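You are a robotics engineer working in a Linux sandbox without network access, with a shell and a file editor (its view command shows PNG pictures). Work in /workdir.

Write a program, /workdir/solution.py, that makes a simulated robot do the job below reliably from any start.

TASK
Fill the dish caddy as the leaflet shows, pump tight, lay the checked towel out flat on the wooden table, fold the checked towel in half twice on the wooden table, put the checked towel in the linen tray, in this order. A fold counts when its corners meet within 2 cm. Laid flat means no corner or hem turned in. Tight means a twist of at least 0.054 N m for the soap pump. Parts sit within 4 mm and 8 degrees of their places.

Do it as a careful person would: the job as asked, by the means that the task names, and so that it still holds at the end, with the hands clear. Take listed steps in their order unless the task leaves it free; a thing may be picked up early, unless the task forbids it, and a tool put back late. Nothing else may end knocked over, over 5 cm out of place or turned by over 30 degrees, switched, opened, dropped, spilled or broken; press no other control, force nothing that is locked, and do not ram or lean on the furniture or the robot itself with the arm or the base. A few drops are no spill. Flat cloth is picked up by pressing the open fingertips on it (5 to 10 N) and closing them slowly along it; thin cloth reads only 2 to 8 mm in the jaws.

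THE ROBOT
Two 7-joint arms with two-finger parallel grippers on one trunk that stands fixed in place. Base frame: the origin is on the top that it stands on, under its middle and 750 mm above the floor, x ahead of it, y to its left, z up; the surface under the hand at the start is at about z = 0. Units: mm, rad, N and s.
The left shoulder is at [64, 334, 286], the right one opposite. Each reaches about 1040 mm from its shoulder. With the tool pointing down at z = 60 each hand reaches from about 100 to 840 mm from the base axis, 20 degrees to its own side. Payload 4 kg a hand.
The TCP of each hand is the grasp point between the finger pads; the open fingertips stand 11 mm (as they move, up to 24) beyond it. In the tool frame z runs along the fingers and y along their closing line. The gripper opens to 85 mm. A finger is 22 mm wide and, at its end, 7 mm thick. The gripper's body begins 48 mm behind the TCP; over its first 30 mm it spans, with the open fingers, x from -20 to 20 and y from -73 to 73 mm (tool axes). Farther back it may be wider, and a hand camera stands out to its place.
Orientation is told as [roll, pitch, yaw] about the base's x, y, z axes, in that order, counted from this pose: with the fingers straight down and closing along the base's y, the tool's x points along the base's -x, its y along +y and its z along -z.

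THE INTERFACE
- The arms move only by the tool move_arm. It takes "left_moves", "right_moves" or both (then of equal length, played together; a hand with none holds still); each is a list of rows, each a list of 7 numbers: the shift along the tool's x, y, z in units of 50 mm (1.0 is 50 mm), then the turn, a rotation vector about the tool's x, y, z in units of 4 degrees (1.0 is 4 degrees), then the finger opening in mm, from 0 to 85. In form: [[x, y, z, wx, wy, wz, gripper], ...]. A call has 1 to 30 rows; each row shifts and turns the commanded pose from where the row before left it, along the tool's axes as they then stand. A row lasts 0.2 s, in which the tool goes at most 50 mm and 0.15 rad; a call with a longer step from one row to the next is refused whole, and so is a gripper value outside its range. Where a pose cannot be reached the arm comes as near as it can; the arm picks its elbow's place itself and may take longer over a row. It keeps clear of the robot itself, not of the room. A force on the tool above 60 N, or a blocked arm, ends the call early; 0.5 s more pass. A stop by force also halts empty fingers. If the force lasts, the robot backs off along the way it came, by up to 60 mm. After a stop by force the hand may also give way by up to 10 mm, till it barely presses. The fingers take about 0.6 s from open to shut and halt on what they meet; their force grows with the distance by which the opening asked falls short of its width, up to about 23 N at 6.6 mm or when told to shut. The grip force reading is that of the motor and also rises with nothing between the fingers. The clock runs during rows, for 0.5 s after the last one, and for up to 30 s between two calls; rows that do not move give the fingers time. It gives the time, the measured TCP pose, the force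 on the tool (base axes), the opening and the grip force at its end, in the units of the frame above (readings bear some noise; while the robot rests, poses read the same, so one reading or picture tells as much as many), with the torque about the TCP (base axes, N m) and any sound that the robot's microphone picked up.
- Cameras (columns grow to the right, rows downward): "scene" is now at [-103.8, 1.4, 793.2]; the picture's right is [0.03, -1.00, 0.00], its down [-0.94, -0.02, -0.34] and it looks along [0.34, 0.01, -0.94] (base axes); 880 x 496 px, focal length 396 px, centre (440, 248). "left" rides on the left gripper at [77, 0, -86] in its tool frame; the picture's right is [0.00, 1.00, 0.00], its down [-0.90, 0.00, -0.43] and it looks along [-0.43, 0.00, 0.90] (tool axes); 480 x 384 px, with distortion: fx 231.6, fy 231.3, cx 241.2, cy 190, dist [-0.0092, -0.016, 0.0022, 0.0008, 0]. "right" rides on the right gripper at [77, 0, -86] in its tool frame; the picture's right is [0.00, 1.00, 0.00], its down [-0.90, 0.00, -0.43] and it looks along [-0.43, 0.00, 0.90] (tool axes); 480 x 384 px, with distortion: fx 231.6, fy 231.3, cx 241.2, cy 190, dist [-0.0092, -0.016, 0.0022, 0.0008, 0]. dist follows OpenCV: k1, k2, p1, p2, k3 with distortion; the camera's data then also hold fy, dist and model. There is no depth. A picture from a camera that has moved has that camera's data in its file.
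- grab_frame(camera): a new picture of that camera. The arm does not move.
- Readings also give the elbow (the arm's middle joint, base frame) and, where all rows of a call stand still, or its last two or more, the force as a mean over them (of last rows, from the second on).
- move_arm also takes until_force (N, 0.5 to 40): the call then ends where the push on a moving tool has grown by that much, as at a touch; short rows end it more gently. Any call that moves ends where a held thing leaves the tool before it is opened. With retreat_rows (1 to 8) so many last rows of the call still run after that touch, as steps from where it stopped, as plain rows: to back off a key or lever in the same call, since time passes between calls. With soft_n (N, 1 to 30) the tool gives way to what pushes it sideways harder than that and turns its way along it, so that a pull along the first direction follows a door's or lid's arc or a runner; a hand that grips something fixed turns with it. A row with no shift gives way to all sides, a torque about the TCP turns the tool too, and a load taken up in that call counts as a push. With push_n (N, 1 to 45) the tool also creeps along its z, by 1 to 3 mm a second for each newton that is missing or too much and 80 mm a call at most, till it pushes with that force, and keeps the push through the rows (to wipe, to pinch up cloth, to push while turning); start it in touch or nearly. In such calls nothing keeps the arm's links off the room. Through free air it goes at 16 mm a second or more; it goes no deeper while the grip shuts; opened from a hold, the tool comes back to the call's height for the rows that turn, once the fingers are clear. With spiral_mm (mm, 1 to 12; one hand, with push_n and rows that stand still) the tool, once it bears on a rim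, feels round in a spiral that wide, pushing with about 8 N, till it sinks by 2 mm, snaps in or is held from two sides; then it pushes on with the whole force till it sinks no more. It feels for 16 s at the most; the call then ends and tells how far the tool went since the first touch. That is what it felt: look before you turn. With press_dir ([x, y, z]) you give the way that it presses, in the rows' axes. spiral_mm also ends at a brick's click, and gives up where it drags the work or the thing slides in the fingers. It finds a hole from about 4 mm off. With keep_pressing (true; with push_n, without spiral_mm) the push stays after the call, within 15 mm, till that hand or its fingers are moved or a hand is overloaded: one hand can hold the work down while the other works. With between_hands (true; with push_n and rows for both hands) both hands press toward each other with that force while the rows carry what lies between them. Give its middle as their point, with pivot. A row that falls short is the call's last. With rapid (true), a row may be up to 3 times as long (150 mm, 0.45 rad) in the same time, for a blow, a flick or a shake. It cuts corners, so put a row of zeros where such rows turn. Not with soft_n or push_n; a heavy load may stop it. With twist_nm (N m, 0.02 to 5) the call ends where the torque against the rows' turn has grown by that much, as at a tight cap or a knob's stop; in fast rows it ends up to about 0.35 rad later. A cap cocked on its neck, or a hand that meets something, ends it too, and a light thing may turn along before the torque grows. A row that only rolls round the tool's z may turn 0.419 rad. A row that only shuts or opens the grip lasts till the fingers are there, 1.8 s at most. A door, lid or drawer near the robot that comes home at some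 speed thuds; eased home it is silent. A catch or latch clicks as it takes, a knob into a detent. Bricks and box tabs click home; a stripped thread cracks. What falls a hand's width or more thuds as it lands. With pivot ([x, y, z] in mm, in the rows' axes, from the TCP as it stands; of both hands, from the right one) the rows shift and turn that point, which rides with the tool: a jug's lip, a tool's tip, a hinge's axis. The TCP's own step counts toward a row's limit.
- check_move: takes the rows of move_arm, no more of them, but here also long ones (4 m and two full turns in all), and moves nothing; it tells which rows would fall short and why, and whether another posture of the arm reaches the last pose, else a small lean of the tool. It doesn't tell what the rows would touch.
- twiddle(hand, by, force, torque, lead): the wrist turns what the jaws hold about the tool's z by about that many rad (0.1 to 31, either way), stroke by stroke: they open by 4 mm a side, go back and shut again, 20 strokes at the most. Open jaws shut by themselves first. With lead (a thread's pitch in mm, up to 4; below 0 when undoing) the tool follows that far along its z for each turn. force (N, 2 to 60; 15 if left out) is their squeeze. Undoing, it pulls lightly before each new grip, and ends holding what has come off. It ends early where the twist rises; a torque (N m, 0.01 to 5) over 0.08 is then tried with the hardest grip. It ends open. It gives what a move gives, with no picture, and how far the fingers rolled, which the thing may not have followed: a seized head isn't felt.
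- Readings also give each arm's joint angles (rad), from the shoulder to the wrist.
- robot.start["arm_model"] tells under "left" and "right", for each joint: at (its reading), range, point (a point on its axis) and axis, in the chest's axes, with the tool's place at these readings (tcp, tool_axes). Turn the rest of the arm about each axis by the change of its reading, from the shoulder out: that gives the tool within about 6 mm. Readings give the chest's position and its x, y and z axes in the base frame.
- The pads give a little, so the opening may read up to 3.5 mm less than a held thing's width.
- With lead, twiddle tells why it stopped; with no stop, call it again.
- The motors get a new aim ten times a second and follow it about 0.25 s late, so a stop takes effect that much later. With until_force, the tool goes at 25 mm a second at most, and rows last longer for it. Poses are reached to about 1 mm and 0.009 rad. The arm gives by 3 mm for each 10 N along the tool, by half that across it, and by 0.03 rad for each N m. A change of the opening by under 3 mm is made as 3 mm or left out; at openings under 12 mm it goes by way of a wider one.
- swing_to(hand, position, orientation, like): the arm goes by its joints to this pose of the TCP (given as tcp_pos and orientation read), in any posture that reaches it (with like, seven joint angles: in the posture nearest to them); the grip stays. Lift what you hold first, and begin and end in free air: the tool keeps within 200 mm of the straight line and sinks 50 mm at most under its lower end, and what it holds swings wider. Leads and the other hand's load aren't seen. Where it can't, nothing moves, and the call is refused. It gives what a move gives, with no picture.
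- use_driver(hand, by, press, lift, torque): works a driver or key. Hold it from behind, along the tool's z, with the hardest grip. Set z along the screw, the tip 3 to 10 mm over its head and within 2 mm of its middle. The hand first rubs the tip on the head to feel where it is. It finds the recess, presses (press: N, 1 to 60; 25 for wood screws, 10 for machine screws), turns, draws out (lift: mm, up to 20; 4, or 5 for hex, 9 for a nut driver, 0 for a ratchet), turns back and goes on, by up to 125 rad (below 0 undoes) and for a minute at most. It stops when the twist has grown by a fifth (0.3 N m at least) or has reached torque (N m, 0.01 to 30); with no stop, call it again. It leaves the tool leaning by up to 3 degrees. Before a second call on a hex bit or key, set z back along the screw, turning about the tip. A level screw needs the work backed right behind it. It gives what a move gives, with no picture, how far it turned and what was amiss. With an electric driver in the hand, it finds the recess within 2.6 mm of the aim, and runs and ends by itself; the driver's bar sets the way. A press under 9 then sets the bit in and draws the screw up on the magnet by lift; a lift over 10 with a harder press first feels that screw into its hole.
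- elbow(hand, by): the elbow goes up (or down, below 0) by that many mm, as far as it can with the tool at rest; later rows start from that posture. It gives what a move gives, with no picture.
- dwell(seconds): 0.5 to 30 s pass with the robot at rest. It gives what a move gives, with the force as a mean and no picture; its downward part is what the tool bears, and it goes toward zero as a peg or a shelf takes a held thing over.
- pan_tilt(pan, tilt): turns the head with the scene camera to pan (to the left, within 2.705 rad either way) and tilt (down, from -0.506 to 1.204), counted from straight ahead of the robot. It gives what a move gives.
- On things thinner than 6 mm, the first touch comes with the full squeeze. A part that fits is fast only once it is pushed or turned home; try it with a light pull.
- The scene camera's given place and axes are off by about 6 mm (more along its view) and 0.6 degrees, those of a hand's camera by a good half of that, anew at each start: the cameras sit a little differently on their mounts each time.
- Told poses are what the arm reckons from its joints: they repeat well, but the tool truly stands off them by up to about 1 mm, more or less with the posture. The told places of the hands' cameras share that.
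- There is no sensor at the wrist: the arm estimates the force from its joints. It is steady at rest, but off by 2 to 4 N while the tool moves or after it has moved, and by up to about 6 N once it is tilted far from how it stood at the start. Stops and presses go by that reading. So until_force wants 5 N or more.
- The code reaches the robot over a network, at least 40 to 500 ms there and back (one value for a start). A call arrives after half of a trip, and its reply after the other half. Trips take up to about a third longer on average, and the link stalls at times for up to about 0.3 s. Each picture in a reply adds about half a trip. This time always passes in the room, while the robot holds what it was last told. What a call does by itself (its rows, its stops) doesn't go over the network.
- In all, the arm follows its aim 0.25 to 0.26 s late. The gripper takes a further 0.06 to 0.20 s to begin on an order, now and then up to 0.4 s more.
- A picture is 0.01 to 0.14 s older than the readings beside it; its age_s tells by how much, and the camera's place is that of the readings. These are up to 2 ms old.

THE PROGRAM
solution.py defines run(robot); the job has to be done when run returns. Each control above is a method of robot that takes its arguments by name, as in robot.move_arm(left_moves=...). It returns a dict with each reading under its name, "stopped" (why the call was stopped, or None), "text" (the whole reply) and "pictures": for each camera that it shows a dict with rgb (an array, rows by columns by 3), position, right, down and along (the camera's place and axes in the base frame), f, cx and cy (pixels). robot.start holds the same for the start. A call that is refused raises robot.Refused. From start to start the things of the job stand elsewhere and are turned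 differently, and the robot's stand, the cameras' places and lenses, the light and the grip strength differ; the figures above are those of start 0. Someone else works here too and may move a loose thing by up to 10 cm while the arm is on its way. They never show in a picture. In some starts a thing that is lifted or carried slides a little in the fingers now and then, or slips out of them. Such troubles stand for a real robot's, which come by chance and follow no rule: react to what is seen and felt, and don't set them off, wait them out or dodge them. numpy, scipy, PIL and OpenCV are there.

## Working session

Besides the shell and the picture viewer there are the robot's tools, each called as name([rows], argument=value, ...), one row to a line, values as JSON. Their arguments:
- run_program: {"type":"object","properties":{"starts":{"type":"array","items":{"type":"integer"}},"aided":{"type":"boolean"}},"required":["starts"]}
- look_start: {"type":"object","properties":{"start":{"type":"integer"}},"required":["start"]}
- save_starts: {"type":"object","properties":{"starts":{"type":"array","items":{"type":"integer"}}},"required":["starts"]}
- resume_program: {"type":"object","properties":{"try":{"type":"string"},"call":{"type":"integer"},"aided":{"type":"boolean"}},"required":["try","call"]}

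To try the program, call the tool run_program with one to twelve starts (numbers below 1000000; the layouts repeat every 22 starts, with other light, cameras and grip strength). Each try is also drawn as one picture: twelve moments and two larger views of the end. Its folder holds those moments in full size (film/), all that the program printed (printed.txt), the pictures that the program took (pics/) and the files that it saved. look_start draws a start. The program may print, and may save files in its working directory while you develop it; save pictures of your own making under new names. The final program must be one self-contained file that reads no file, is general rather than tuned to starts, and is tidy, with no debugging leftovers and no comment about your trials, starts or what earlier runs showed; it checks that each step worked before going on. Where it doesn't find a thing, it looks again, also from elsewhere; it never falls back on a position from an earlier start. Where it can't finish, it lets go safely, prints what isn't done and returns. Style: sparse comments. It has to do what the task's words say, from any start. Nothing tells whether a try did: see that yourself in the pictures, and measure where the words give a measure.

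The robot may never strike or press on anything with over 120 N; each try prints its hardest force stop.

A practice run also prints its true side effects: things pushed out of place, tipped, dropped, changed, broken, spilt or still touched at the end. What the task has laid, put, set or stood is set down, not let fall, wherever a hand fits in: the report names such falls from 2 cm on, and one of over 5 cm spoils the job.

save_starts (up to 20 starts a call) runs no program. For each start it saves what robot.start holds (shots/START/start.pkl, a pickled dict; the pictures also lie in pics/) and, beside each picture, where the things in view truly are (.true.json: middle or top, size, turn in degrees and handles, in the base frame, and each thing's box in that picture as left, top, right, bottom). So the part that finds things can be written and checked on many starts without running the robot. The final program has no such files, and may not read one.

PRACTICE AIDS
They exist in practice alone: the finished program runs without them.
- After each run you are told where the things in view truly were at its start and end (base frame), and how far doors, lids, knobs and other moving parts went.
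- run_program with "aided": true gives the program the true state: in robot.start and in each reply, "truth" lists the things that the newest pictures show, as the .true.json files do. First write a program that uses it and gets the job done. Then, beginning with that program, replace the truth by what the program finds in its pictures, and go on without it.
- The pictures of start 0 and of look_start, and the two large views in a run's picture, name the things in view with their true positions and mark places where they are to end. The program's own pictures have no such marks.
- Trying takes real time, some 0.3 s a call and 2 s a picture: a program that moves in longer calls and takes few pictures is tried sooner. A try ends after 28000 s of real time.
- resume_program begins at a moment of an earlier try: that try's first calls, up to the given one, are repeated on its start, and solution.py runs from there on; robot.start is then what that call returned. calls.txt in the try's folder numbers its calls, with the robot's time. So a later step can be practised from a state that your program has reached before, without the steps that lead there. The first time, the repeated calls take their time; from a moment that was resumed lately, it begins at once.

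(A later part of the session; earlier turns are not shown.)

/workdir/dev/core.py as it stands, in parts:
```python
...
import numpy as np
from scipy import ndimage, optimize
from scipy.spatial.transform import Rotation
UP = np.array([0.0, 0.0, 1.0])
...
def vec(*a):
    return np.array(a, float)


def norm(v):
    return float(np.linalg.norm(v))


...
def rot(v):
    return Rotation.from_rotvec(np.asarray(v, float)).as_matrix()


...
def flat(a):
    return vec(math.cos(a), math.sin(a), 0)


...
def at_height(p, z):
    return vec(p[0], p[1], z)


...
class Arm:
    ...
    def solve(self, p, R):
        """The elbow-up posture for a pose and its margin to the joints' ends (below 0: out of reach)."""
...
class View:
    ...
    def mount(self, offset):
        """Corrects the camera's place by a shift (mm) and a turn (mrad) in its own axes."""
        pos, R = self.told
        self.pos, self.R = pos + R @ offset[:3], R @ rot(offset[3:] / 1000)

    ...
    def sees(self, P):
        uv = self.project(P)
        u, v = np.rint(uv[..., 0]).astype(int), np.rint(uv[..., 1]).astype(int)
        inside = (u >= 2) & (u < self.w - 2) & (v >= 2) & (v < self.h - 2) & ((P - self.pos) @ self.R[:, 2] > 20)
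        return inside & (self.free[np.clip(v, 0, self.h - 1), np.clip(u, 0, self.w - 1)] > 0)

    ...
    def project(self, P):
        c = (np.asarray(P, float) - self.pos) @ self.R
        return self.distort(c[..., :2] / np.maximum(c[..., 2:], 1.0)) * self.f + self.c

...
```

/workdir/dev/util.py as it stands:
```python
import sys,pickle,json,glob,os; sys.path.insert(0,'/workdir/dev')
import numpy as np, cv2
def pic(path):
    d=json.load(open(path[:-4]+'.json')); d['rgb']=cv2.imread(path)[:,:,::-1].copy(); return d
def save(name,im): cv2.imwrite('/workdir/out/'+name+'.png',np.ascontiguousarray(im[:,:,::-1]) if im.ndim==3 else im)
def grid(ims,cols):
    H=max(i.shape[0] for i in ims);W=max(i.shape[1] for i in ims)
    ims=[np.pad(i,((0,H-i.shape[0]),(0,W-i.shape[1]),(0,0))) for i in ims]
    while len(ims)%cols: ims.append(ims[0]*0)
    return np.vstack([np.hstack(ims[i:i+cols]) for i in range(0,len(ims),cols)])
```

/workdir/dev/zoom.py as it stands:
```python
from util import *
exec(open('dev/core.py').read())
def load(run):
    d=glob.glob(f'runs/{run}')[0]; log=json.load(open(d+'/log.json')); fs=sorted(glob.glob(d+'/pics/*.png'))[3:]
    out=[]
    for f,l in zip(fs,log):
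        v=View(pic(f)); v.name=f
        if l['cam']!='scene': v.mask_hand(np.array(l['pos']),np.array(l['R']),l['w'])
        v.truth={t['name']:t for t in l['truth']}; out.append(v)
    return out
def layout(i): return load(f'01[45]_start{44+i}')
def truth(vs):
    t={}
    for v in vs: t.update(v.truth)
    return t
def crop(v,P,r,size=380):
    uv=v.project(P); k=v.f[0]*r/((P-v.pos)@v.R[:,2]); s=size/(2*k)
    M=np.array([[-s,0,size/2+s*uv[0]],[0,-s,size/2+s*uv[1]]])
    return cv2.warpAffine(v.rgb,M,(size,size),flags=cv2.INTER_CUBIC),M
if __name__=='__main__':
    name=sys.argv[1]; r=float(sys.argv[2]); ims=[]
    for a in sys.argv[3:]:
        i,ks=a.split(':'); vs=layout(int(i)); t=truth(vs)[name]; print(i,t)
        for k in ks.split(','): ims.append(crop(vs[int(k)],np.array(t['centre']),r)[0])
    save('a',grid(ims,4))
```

View /workdir/out/b.png

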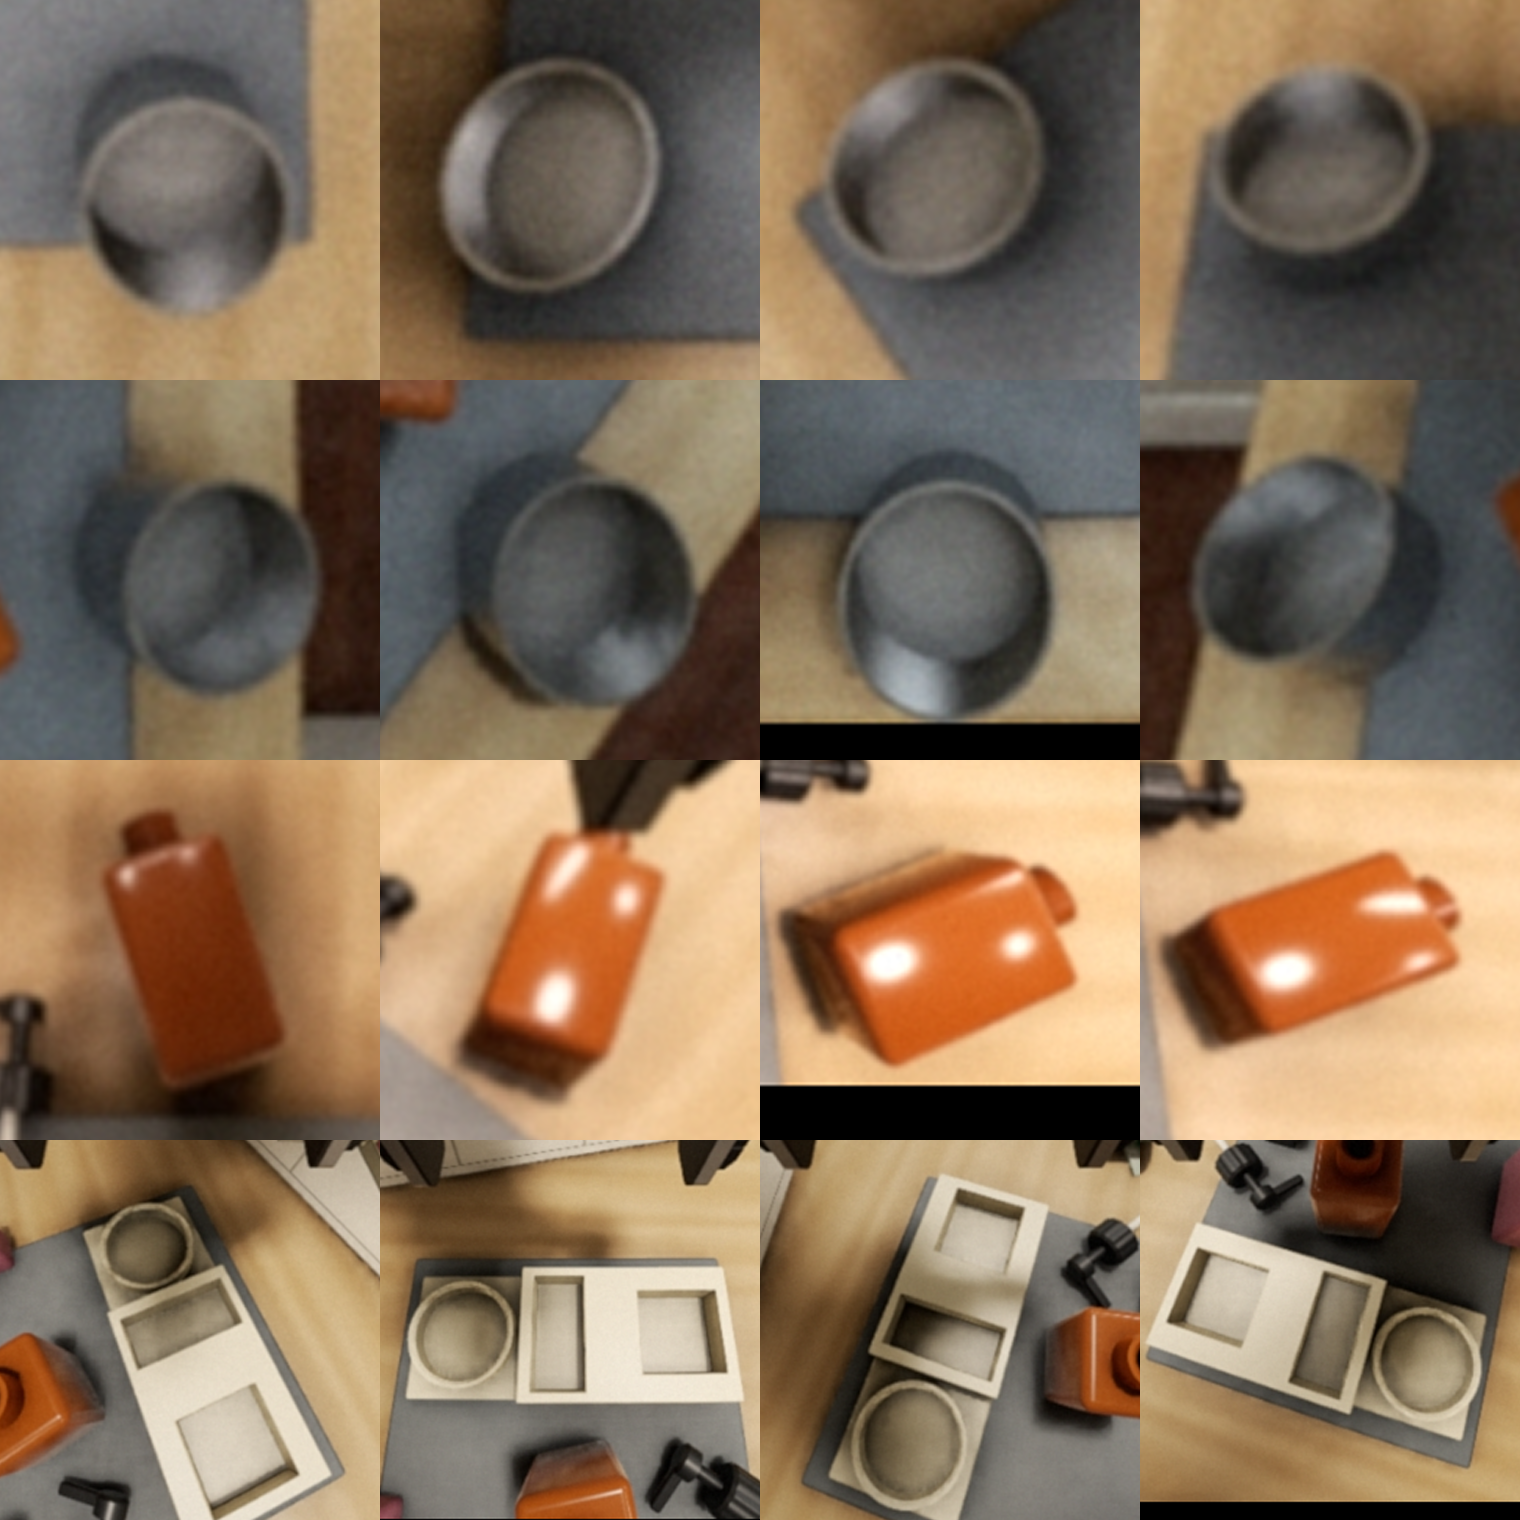

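View /workdir/out/c.png

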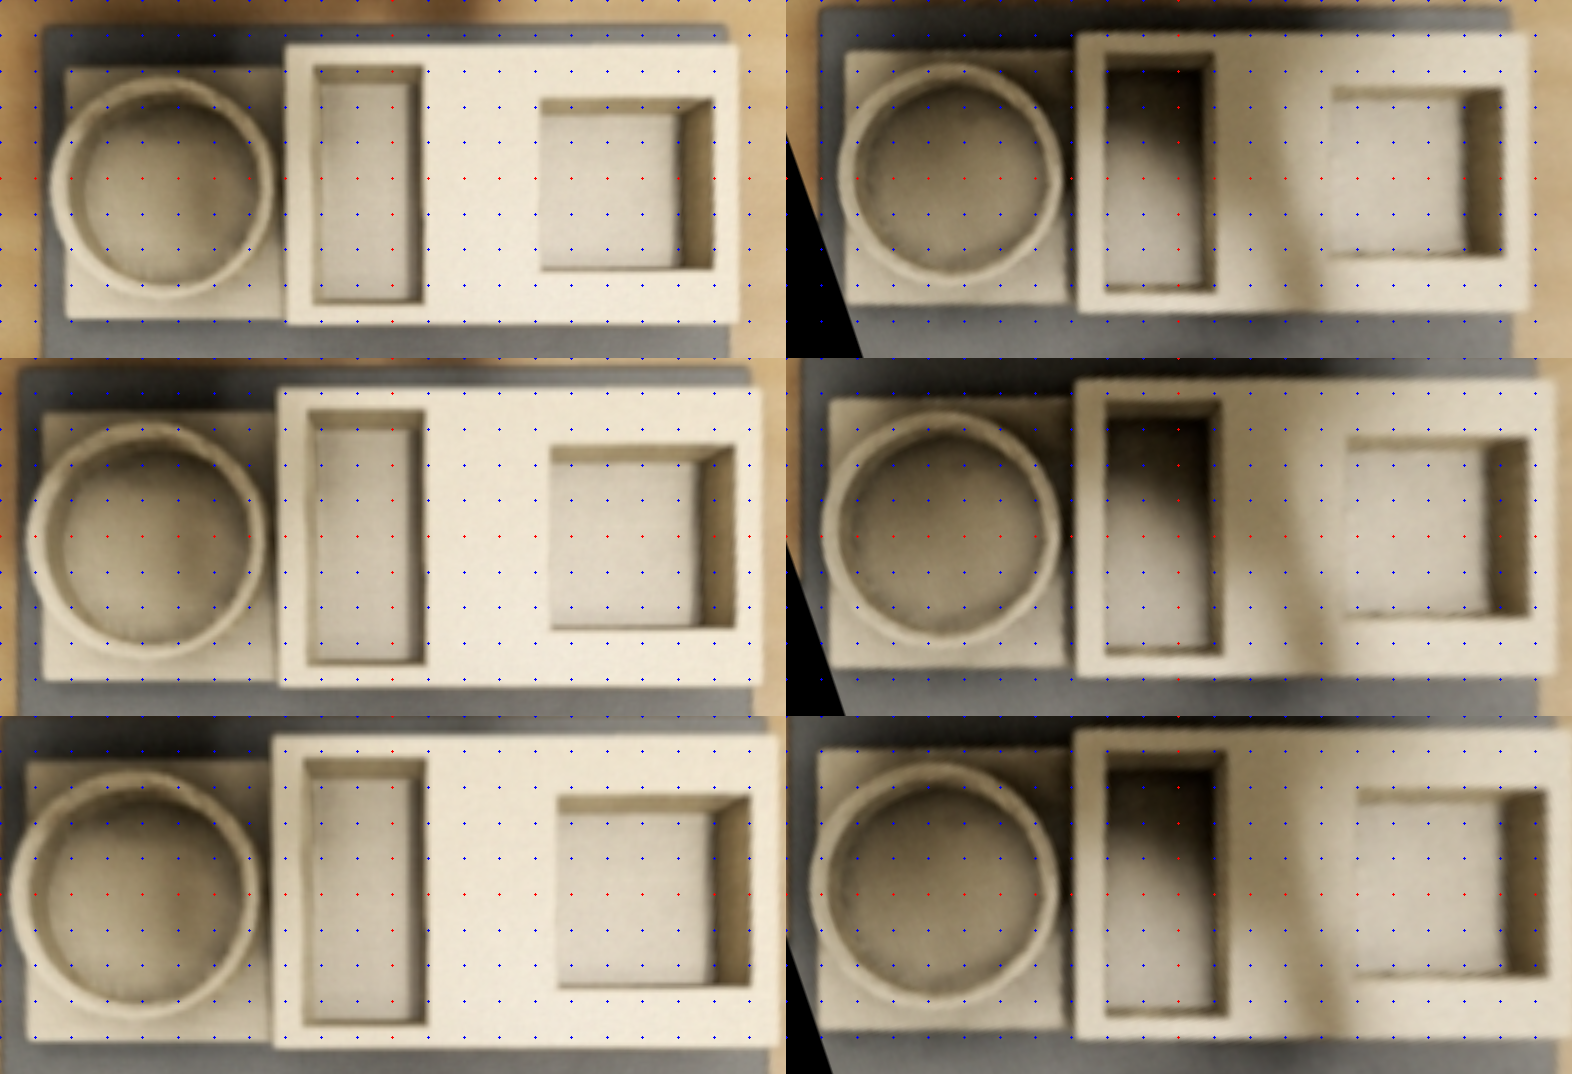

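```bash
cd /workdir; cat > dev/shapes.py <<'E'


# ---------------------------------------------------------------- rigid things

def box(size, middle=(0, 0, 0)):
    return np.array([(x, y, z) for x in (-1, 1) for y in (-1, 1) for z in (-1, 1)]) * vec(*size) / 2 + middle


def lathe(*rings, middle=(0, 0, 0), sides=32):
    """Points of a round solid from (radius, height) pairs."""
    return np.array([r * flat(a) + z * UP for r, z in rings for a in np.arange(sides) * 2 * math.pi / sides]) + middle


def frame(size, middle):
    return box((*size, 0), middle)[[0, 2, 6, 4]]


class Shape:
    """Convex solids, each with a tone, and closed lines that show on their tops."""

    def __init__(self, solids, marks=()):
        self.corners = np.vstack([points for points, _ in solids])
        self.tones = [tone for _, tone in solids]
        self.planes, self.cores, edges = [], [], []
        for k, (points, _) in enumerate(solids):
            hull = spatial.ConvexHull(points)
            self.planes.append(np.unique(hull.equations.round(5), axis=0))
            self.cores.append(points.mean(0) + 0.55 * (points[::len(points) // 17 + 1] - points.mean(0)))
            normal = hull.equations[:, :3]
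            for i, (face, near) in enumerate(zip(hull.simplices, hull.neighbors)):
                edges += [(*points[np.delete(face, n)], normal[i], normal[j], k)
                          for n, j in enumerate(near) if j > i and normal[i] @ normal[j] < 0.9999]
        edges += [(a, b, UP, vec(1, 0, 0) * 0, -1) for line in marks for a, b in zip(line, np.roll(line, 1, 0))]
        samples = [(a + (b - a) * (i + 0.5) / n, (b - a) / n, one, other, vec(k, 0, 0))
                   for a, b, one, other, k in edges for n in [math.ceil(norm(b - a) / 4.5)] for i in range(n)]
        self.point, self.step, self.one, self.other, owner = np.array(samples).transpose(1, 0, 2)
        self.owner = owner[:, 0].astype(int)
        self.sharp = np.sum(self.one * self.other, 1) < 0.8


class Thing:
    """A shape at a place."""

    def __init__(self, shape, p=(0, 0, 0), R=np.eye(3)):
        self.shape, self.p, self.R, self.score = shape, np.array(p, float), R, 0.0

    def world(self, P):
        return self.p + np.asarray(P) @ self.R.T

    def own(self, P):
        return (P - self.p) @ self.R

    def nudged(self, x):
        return Thing(self.shape, self.p + x[:3], rot(x[3:6] / 1000) @ self.R)

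    def tilt(self):
        return math.acos(np.clip(self.R[2, 2], -1, 1))

    def distance(self, P):
        P = self.own(P)
        return np.min([(P @ planes[:, :3].T + planes[:, 3]).max(-1) for planes in self.shape.planes], 0)

    def hides(self, P, eye):
        P, eye, hidden = self.own(P), self.own(eye), np.zeros(len(P), bool)
        for planes in self.shape.planes:
            start = P @ planes[:, :3].T + planes[:, 3] + 0.15
            slope = (eye - P) @ planes[:, :3].T + 1e-9
            cut = -start / slope
            hidden |= np.where(slope < 0, cut, 0).max(1).clip(0) < np.where(slope > 0, cut, 1).min(1)
        return hidden

    def contour(self, eye, others=()):
        """Which edge samples show from the eye, and which of them bound their solid."""
        s = self.shape
        to = self.own(eye) - s.point
        one, other = np.sum(s.one * to, 1) > 0, np.sum(s.other * to, 1) > 0
        index = np.flatnonzero((one != other) | (one & other & s.sharp))
        for thing in (self, *others):
            index = index[~thing.hides(self.world(s.point[index]), eye)]
        return index, (one != other)[index] & (s.owner[index] >= 0)
E
sed -i 's/^from scipy import ndimage, optimize/from scipy import ndimage, optimize, spatial/' dev/core.py
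cat > dev/t7.py <<'E'
from zoom import *
exec(open('dev/cloth.py').read()+open('dev/shapes.py').read())
def station(d):
    return Shape([(box((320,220,8),(105+d[0],d[1],4)),'grey'),(box((78,d[2],28),(0,99-d[2]/2,22)),'cream'),
      (box((78,198-d[2],d[3]),(0,-d[2]/2,8+d[3]/2)),'cream'),(lathe((d[4],8+d[3]),(d[4],d[5]),middle=(0,d[6],0)),'cream'),
      (box((d[7],d[7],62),(d[8],d[9],39)),'grey')],
      [frame((d[10],d[11]),(0,d[12],36)),frame((d[13],d[13]),(0,d[14],36)),lathe((d[15],d[5]),middle=(0,d[6],0))])
d0=np.array([0,0,127,4,32.5,25,-65,25,140,70,66,30,-4.5,48,68,28.5])
def snap(v,P,T,reach):
    if not hasattr(v,'F'):
        c=cv2.GaussianBlur(v.rgb.astype(np.float32),(0,0),0.6); v.F=np.dstack([c.mean(2),c[...,0]-c[...,1],c[...,2]-c[...,1]])
    uv=v.project(P); t=v.project(P+T)-uv; ln=np.linalg.norm(t,axis=1); t/=ln[:,None]+1e-9; n=np.c_[t[:,1],-t[:,0]]
    s=np.arange(-reach-1.5,reach+1.6,.5)
    pr=0
    for a in (-1,0,1):
        q=(uv[:,None]+s[None,:,None]*n[:,None]+a*t[:,None]).astype(np.float32); pr=pr+cv2.remap(v.F,q[...,0],q[...,1],cv2.INTER_CUBIC)/3
    r=np.linalg.norm(pr[:,2:]-pr[:,:-2],axis=2)/(pr[...,0].mean(1,keepdims=True)+15); s=s[1:-1]
    peak=(r[:,1:-1]>=r[:,2:])&(r[:,1:-1]>=r[:,:-2])
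    k=np.argmax(np.sqrt(r[:,1:-1])*peak*np.exp(-(s[1:-1]/reach)**2),1)+1; i=np.arange(len(k))
    a,b,c=r[i,k-1],r[i,k],r[i,k+1]; off=s[k]+.25*(a-c)/np.minimum(a-2*b+c,-1e-9)
    return uv,n,off.clip(-reach,reach),b**2/(b**2+.05**2)*v.sees(P)*peak.any(1)
def cal(i,freed,use=range(1,12),verbose=False):
    vs=layout(i); t=truth(vs); vs=[vs[k] for k in use]; c=at_height(t['dish caddy']['centre'],0)
    x=np.zeros(12+len(d0)); spread=np.r_[10,10,.01,.01,.01,10, 3,3,3,6,6,6, np.full(len(d0),3 if freed else .001)]
    for reach in (8,6,4,3,2,2,1.5):
        def model(x):
            for v in vs: v.mount(x[6:12])
            return Thing(station(d0+x[12:]),c).nudged(x[:6])
        th=model(x); data=[]
        for v in vs:
            idx,sil=th.contour(v.pos); data.append((idx,*snap(v,th.world(th.shape.point[idx]),th.shape.step[idx]@th.R.T,reach)))
        def res(x):
            if len(x)>12 and freed:
                t2=model(x)
                if t2.shape.point.shape!=th.shape.point.shape or np.abs(t2.shape.point-th.shape.point).max()>1:
                    tree=spatial.cKDTree(t2.shape.point+t2.shape.one*.3+t2.shape.other*.3); m=tree.query(th.shape.point+th.shape.one*.3+th.shape.other*.3)[1]; pts=t2.shape.point[m]
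                else: pts=t2.shape.point
            else:
                for v in vs: v.mount(x[6:12])
                t2=Thing(th.shape,c).nudged(x[:6]); pts=th.shape.point
            return np.concatenate([np.sum((v.project(t2.world(pts[idx]))-uv)*n,1)-off for v,(idx,uv,n,off,w) in zip(vs,data)])
        w=np.concatenate([d[4] for d in data]); r0=res(x); m=len(x) if freed else 12
        J=np.zeros((len(r0),len(x)))
        for k in range(m): J[:,k]=(res(x+np.eye(len(x))[k]*1e-3)-r0)/1e-3
        dx=np.zeros(len(x))
        for _ in range(5):
            W=w/(1+((r0+J@dx)/(reach/3))**2)**2*.1
            dx=-np.linalg.solve(J.T@(J*W[:,None])+np.diag(spread**-2.),J.T@(W*r0)+x/spread**2)
        x+=dx
    r=(r0+J@dx); model(x)
    return x,np.average(np.minimum(r*r,1),weights=w)**.5,vs,model(x)
def overlay(v,things,P,r,size=480):
    im,M=crop(v,P,r,size)
    for th in things:
        idx,sil=th.contour(v.pos,[o for o in things if o is not th])
        for u,s in zip(v.project(th.world(th.shape.point[idx]))@M[:,:2].T+M[:,2],sil): cv2.circle(im,(int(u[0]*4),int(u[1]*4)),4,(255,0,0) if s else (0,255,0),-1,cv2.LINE_AA,2)
    return im
if __name__=='__main__':
    np.set_printoptions(precision=1,suppress=True,linewidth=200); D=[]
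    for i in (1,3,5,6,8,11,14):
        x,e,vs,th=cal(i,True); print(i,x[[0,1,5]],x[6:12],round(e,2),d0+x[12:]); D.append(d0+x[12:])
    print(np.median(D,0))
    save('a',grid([overlay(vs[k],[th],th.p+vec(50,0,20),150) for k in (1,3,5,7,8,9)],3))
E
time python3 dev/t7.py
```

```text
1 [-0.9  1.4  1. ] [ 1.8  0.9 -4.8 -0.9 -6.5 -1.4] 0.43 [  0.5  -0.1 126.4   5.7  32.3  27.5 -64.4  25.4 140.7  69.   66.9  30.8  -4.2  48.1  67.8  28.1]
3 [ 1.1  0.4 -0.4] [-3.6 -0.4  0.1 -3.7  2.   2.6] 0.42 [  0.5  -0.1 126.5   6.   32.4  27.6 -64.5  21.9 138.9  68.2  67.1  31.   -4.3  48.3  67.9  28.1]
5 [-0.7  0.5  0.5] [-1.4 -3.9 -3.1  2.1  0.8 -3.1] 0.52 [  0.5  -0.3 126.7   5.4  30.4  24.1 -63.6  23.7 140.   69.   66.9  30.7  -4.4  48.1  67.8  30.1]
6 [-0.4 -0.5 -0.5] [ 1.  -0.  -3.7 -0.8  1.2 -0.1] 0.45 [  0.4   0.1 126.3   5.6  32.3  27.8 -64.3  24.  138.5  74.6  66.9  30.9  -4.2  48.1  67.8  28.1]
8 [ 0.8 -0.9 -0.8] [ 0.9  2.7 -0.1 -5.5  1.6  3.7] 0.38 [  0.5  -0.4 126.3   5.9  32.3  27.8 -64.5  23.7 130.3  74.8  67.1  31.1  -4.2  48.3  67.9  28.2]
11 [-1.  -1.2 -1. ] [ 0.9  0.7  0.6 -4.2  2.5  7.3] 0.5 [  0.4  -0.4 126.7   5.8  30.4  25.7 -63.1  23.7 130.5  74.5  66.9  30.9  -4.6  48.1  67.8  30.2]
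14 [-1.3  0.7 -0.1] [-3.7  2.3 -5.7 -1.9  2.2 -2.3] 0.4 [  0.4  -0.1 126.3   5.8  32.2  27.6 -64.5  23.8 140.1  74.8  67.3  31.2  -4.3  48.4  67.9  28.3]
[  0.5  -0.1 126.4   5.8  32.3  27.6 -64.4  23.7 138.9  74.5  66.9  30.9  -4.3  48.1  67.8  28.2]
real	0m18.462s
user	0m23.580s
sys	0m0.092s
```

View /workdir/out/a.png

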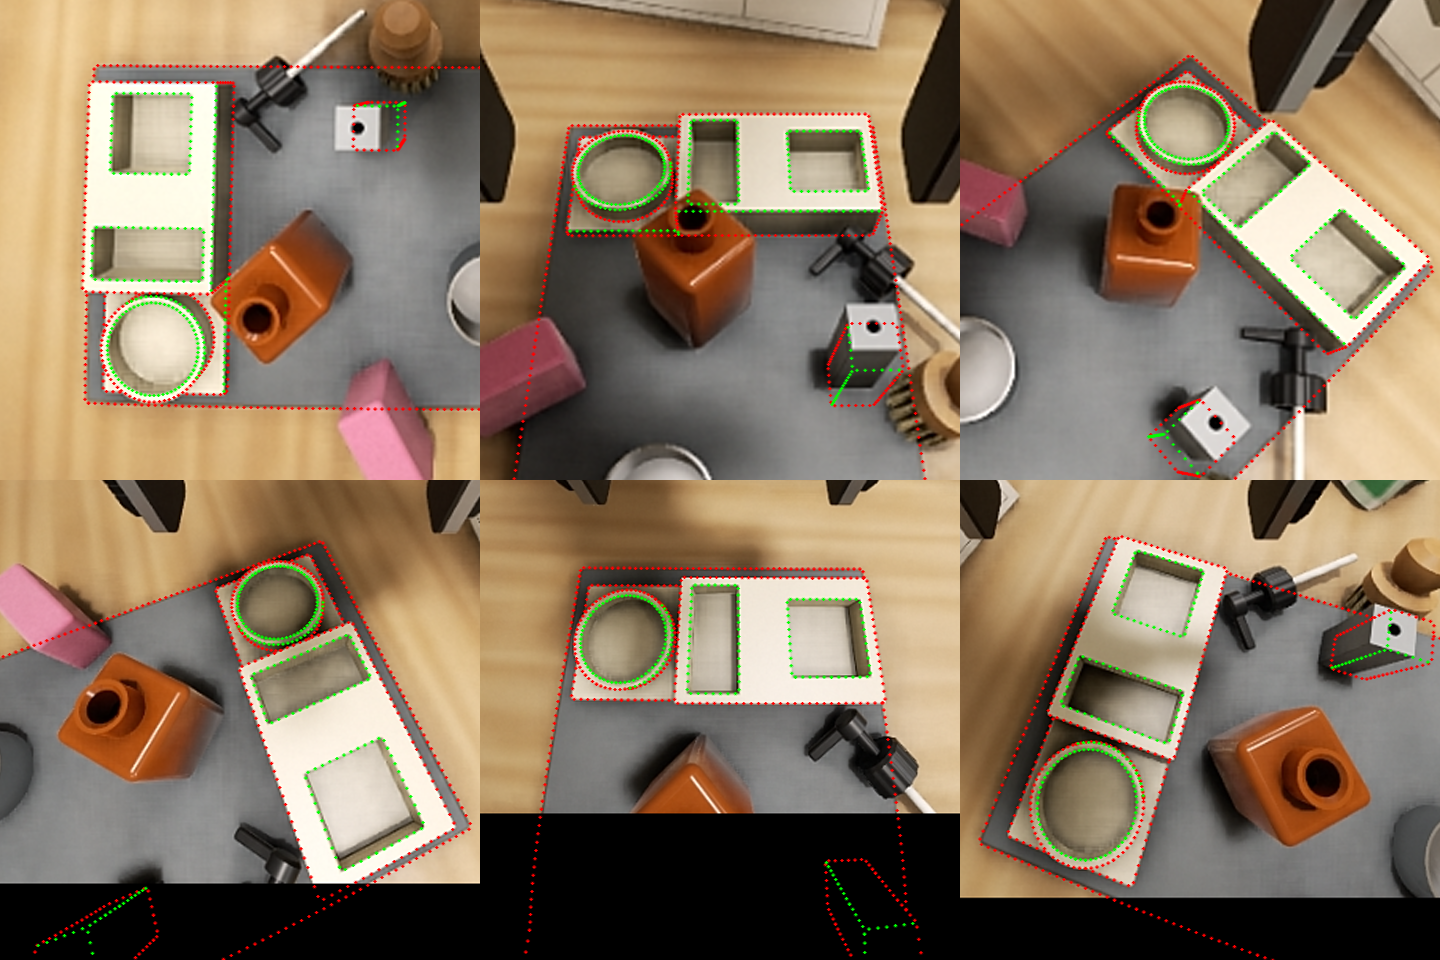

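```bash
cd /workdir; cat > dev/t8.py <<'E'
from t7 import *
d0[:]=[0.4,0,126.5,6,32.3,27.8,-64.5,24,130,75,67,31,-4.3,48.2,67.9,28.3]
import t7; t7.d0[:]=d0
np.set_printoptions(precision=1,suppress=True,linewidth=200); offs={}
for i in range(22):
    x,e,vs,th=cal(i,False); x2,e2,_,_=cal(i,False,(2,4,9,10)); x3,e3,_,_=cal(i,False,(2,4,7)); offs[i]=x[:12].tolist()
    print(i,x[[0,1,5]],x[6:12],round(e,2),'|',(x2-x)[[0,1,5,6,7,8]],(x3-x)[[0,1,5,6,7,8]])
json.dump(offs,open('out/offs.json','w'))
E
time python3 dev/t8.py
```

```text
0 [-0.7 -0.9 -2.1] [-1.5 -1.  -8.1 -1.5 -3.5  4.1] 0.47 | [-0.   0.   0.  -0.1  0.4  0.3] [-0.1 -0.7  3.7 -0.1  0.8  0.6]
1 [-0.9  1.4  0.3] [ 1.8  1.  -4.9 -0.7 -6.6 -1.2] 0.42 | [ 0.  -0.1  0.3  0.1  0.   0.2] [-0.3 -0.2  0.9 -1.5  0.1 -0.1]
2 [0.9 1.  0. ] [-0.2 -0.  -7.5  1.6  0.5 -2.1] 0.42 | [-0.1 -0.  -1.9 -0.   0.6  0.3] [-0.2  0.2 -1.1 -0.5  0.8  0.1]
3 [ 1.1  0.4 -0.7] [-3.7 -0.4  0.2 -3.8  2.   2.8] 0.41 | [-0.1 -0.  -0.1  0.3  0.5  0.1] [-0.2 -0.2  1.2  0.8  0.8  0. ]
4 [ 0.9 -0.  -0.5] [ 1.9 -1.7 -2.4 -3.8 -0.7  5.9] 0.45 | [ 0.   0.  -0.7 -0.3  0.6  0.1] [-0.3 -1.   5.5 -0.3  1.1  0.2]
5 [-0.6  0.3  0.8] [-1.4 -3.9 -2.9  2.3  0.8 -3.6] 0.44 | [ 0.2 -0.   0.5 -0.1 -0.   0. ] [-0.1  0.8 -2.7  0.1  0.8 -0.2]
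6 [-0.4 -0.4 -1.1] [ 1.1  0.1 -3.9 -0.8  1.  -0.3] 0.43 | [-0.1 -0.1 -0.4  0.6  0.6  0.1] [-0.4  0.2 -0.2 -0.4  0.5  0.1]
7 [-2.2  1.8 -2.9] [-0.1  3.2  8.1 -6.7 -2.1  0.3] 0.53 | [-0.1  0.4 -1.2  0.1  1.   0.2] [-1.  -0.4  1.5  0.1  0.3 -0.6]
8 [ 0.9 -0.9 -1.7] [ 1.   2.7 -0.  -5.4  1.3  3.7] 0.4 | [ 0.1 -0.1  1.5  0.3  0.2 -0.1] [-0.1 -0.3  2.4  0.   0.2 -0.1]
9 [-0.4  0.9 -1. ] [ 1.3 -1.4 -0.5  0.1 -4.2  1.5] 0.41 | [-0.   0.  -0.2  0.   0.5  0.1] [-0.4 -0.2  2.2 -0.9  0.4 -0.3]
10 [-0.7 -0.6 -2. ] [-4.2 -0.7 -2.4  0.8 -8.1 -2.6] 0.4 | [-0.  -0.1  0.3  0.2  0.4  0. ] [-0.3 -0.   0.3 -0.2  0.2 -0.2]
11 [-0.9 -1.4 -2.1] [ 0.8  0.8  0.9 -3.7  2.8  7.3] 0.45 | [-0.   0.  -0.5  0.   0.5  0. ] [-0.2 -0.6  3.3  0.2  0.4 -0.2]
12 [-0.6  1.2 -1.1] [ 4.5  1.7  1.7 -0.8  0.4  1. ] 0.39 | [ 0.2  0.  -0.4 -0.1  0.1  0. ] [-0.2  0.   1.1 -1.2 -0.1 -0.3]
13 [ 0.5  1.1 -0.8] [-1.5  0.6  0.6  2.4  0.4 -5.6] 0.41 | [ 0.1  0.1 -1.1  0.   0.3  0. ] [-0.3  0.9 -3.5 -0.  -0.1 -0.4]
14 [-1.3  0.7 -0.9] [-3.7  2.3 -5.7 -1.9  2.1 -2.1] 0.39 | [ 0.1  0.  -0.9  0.1  0.1  0.2] [-0.   0.2 -1.4  0.8  0.1  0.1]
15 [ 0.2 -0.2 -0.8] [ 1.8  2.  -1.7  2.  -4.4  2.1] 0.42 | [-0.  -0.1  1.5  0.2 -0.1  0.2] [-0.3 -0.3  3.1 -1.2 -0.2 -0.3]
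16 [-0.4  1.7  1.1] [-1.2  0.8 -2.5 -2.2  0.6 -2.3] 0.45 | [-0.   0.1 -0.6  0.5  0.5  0.2] [-0.5  0.5 -2.1  0.1  0.3 -0.2]
17 [ 0.9  0.4 -0.6] [ 0.3  0.4  0.1  0.5 -3.8  2. ] 0.45 | [-0.   0.   0.3  0.1  0.3 -0. ] [-0.4 -0.3  1.6 -0.8 -0.  -0.2]
18 [-1.4 -0.2 -2.9] [0.7 1.  0.8 3.  1.8 5.4] 0.41 | [0.1 0.1 0.1 0.1 0.4 0.1] [-0.4 -0.7  3.7  0.3 -0.2 -0.2]
19 [-1.2  1.7 -0.8] [-0.6 -0.7 -4.5  0.5  0.4 -2.3] 0.47 | [ 0.   0.3 -1.2 -0.1  0.4  0.3] [-0.5  0.4 -0.8  0.1  0.5 -0.2]
20 [-0.9 -0.4 -1.3] [ -1.5  -0.7  -6.3   2.2   5.5 -12.8] 0.5 | [-0.2 -0.1 -0.   1.   0.4  0.2] [-0.6  1.9 -8.2  0.8  0.4 -0.4]
21 [ 0.5  1.2 -1.1] [-2.3 -0.8 -8.1 -6.2 -4.8 -1.7] 0.4 | [ 0.  -0.1 -0.4  0.2  0.6  0.2] [-0.2  0.1 -0.4 -0.3  1.2  0.3]
real	0m23.194s
user	0m42.335s
sys	0m0.232s
```

```bash
cd /workdir; cat > dev/t9.py <<'E'
from zoom import *
exec(open('dev/cloth.py').read()+open('dev/shapes.py').read())
import matplotlib
E
cat > dev/t9.py <<'E'
from zoom import *
exec(open('dev/cloth.py').read()+open('dev/shapes.py').read())
offs=json.load(open('out/offs.json')); S={}
for i in range(22):
    vs=layout(i); t=truth(vs); y=t['dish caddy']['centre'][1]
    for v in vs[1:]:
        v.mount(np.array(offs[str(i)][6:])); L=np.log(cv2.GaussianBlur(v.rgb.astype(np.float32),(0,0),.8)+8)
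        def smp(P):
            P=np.array(P,float); uv=v.project(P)[v.sees(P)].round().astype(int); return L[uv[:,1],uv[:,0]]
        rng=np.random.default_rng(0)
        b=smp(vec(400,y,8)+rng.uniform(-1,1,(300,3))*[100,100,0])
        if len(b)<30: continue
        b0=np.median(b,0)
        add=lambda n,a:S.setdefault(n,[]).append(np.c_[a.mean(1),a[:,0]-a[:,1],a[:,1]-a[:,2],a.mean(1)-b0.mean(),a[:,0]-a[:,1]-b0[0]+b0[1],a[:,1]-a[:,2]-b0[1]+b0[2]])
        add('board',b0[None]); add('table',smp(vec(400,y-190,0)+rng.uniform(-1,1,(100,3))*[120,30,0])); add('caddy',smp(vec(260,y+25,36)+rng.uniform(-1,1,(30,3))*[30,8,0]))
        for n,r in (('drip cup',10),('palm brush',10),('dish sponge',10),('soap flask',14)):
            add(n,smp(np.array(t[n]['centre'])+rng.uniform(-r,r,(40,3))))
np.set_printoptions(precision=2,suppress=True,linewidth=200)
for n,a in S.items():
    a=np.vstack(a); print(n)
    for k,nm in enumerate(['L','R/G','G/B','rel L','rel R/G','rel G/B']): print('  ',nm,np.percentile(a[:,k],[2,10,50,90,98]),end='\n' if k%3==2 else '')
E
python3 dev/t9.py
```

```text
board
   L [4.25 4.4  4.74 5.05 5.18]   R/G [-0.1  -0.05  0.04  0.13  0.22]   G/B [-0.1  -0.07  0.02  0.08  0.14]
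   rel L [0. 0. 0. 0. 0.]   rel R/G [0. 0. 0. 0. 0.]   rel G/B [0. 0. 0. 0. 0.]
table
   L [4.32 4.58 4.93 5.17 5.29]   R/G [0.11 0.13 0.2  0.29 0.41]   G/B [-0.03  0.3   0.38  0.47  0.51]
   rel L [-0.43 -0.12  0.2   0.57  0.81]   rel R/G [-0.09  0.04  0.17  0.25  0.38]   rel G/B [-0.04  0.27  0.37  0.44  0.48]
caddy
   L [5.   5.2  5.37 5.53 5.57]   R/G [-0.06 -0.01  0.03  0.07  0.11]   G/B [0.   0.02 0.08 0.15 0.23]
   rel L [0.12 0.37 0.65 0.88 1.05]   rel R/G [-0.2  -0.1  -0.    0.06  0.08]   rel G/B [-0.04  0.01  0.07  0.13  0.21]
drip cup
   L [4.2  4.44 4.79 5.24 5.43]   R/G [-0.07 -0.02  0.04  0.09  0.13]   G/B [-0.03  0.    0.07  0.13  0.16]
   rel L [-0.56 -0.27  0.09  0.58  0.81]   rel R/G [-0.13 -0.08 -0.01  0.06  0.08]   rel G/B [-0.05 -0.01  0.05  0.11  0.16]
palm brush
   L [3.59 4.01 4.79 5.19 5.31]   R/G [0.1  0.15 0.28 0.43 0.53]   G/B [0.19 0.26 0.46 0.67 0.82]
   rel L [-1.1  -0.7   0.07  0.56  0.7 ]   rel R/G [0.03 0.08 0.23 0.38 0.48]   rel G/B [0.16 0.24 0.45 0.65 0.8 ]
dish sponge
   L [4.32 4.48 4.84 5.27 5.41]   R/G [0.28 0.34 0.56 0.73 0.79]   G/B [-0.25 -0.22 -0.15 -0.08 -0.02]
   rel L [-0.39 -0.2   0.17  0.5   0.72]   rel R/G [0.22 0.34 0.51 0.66 0.71]   rel G/B [-0.25 -0.2  -0.16 -0.11 -0.06]
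soap flask
   L [2.46 3.23 4.09 4.77 5.24]   R/G [0.11 0.42 0.71 0.94 1.14]   G/B [0.03 0.23 0.87 1.22 1.42]
   rel L [-2.23 -1.43 -0.61  0.03  0.48]   rel R/G [0.07 0.36 0.66 0.88 1.06]   rel G/B [0.02 0.22 0.84 1.2  1.42]
```

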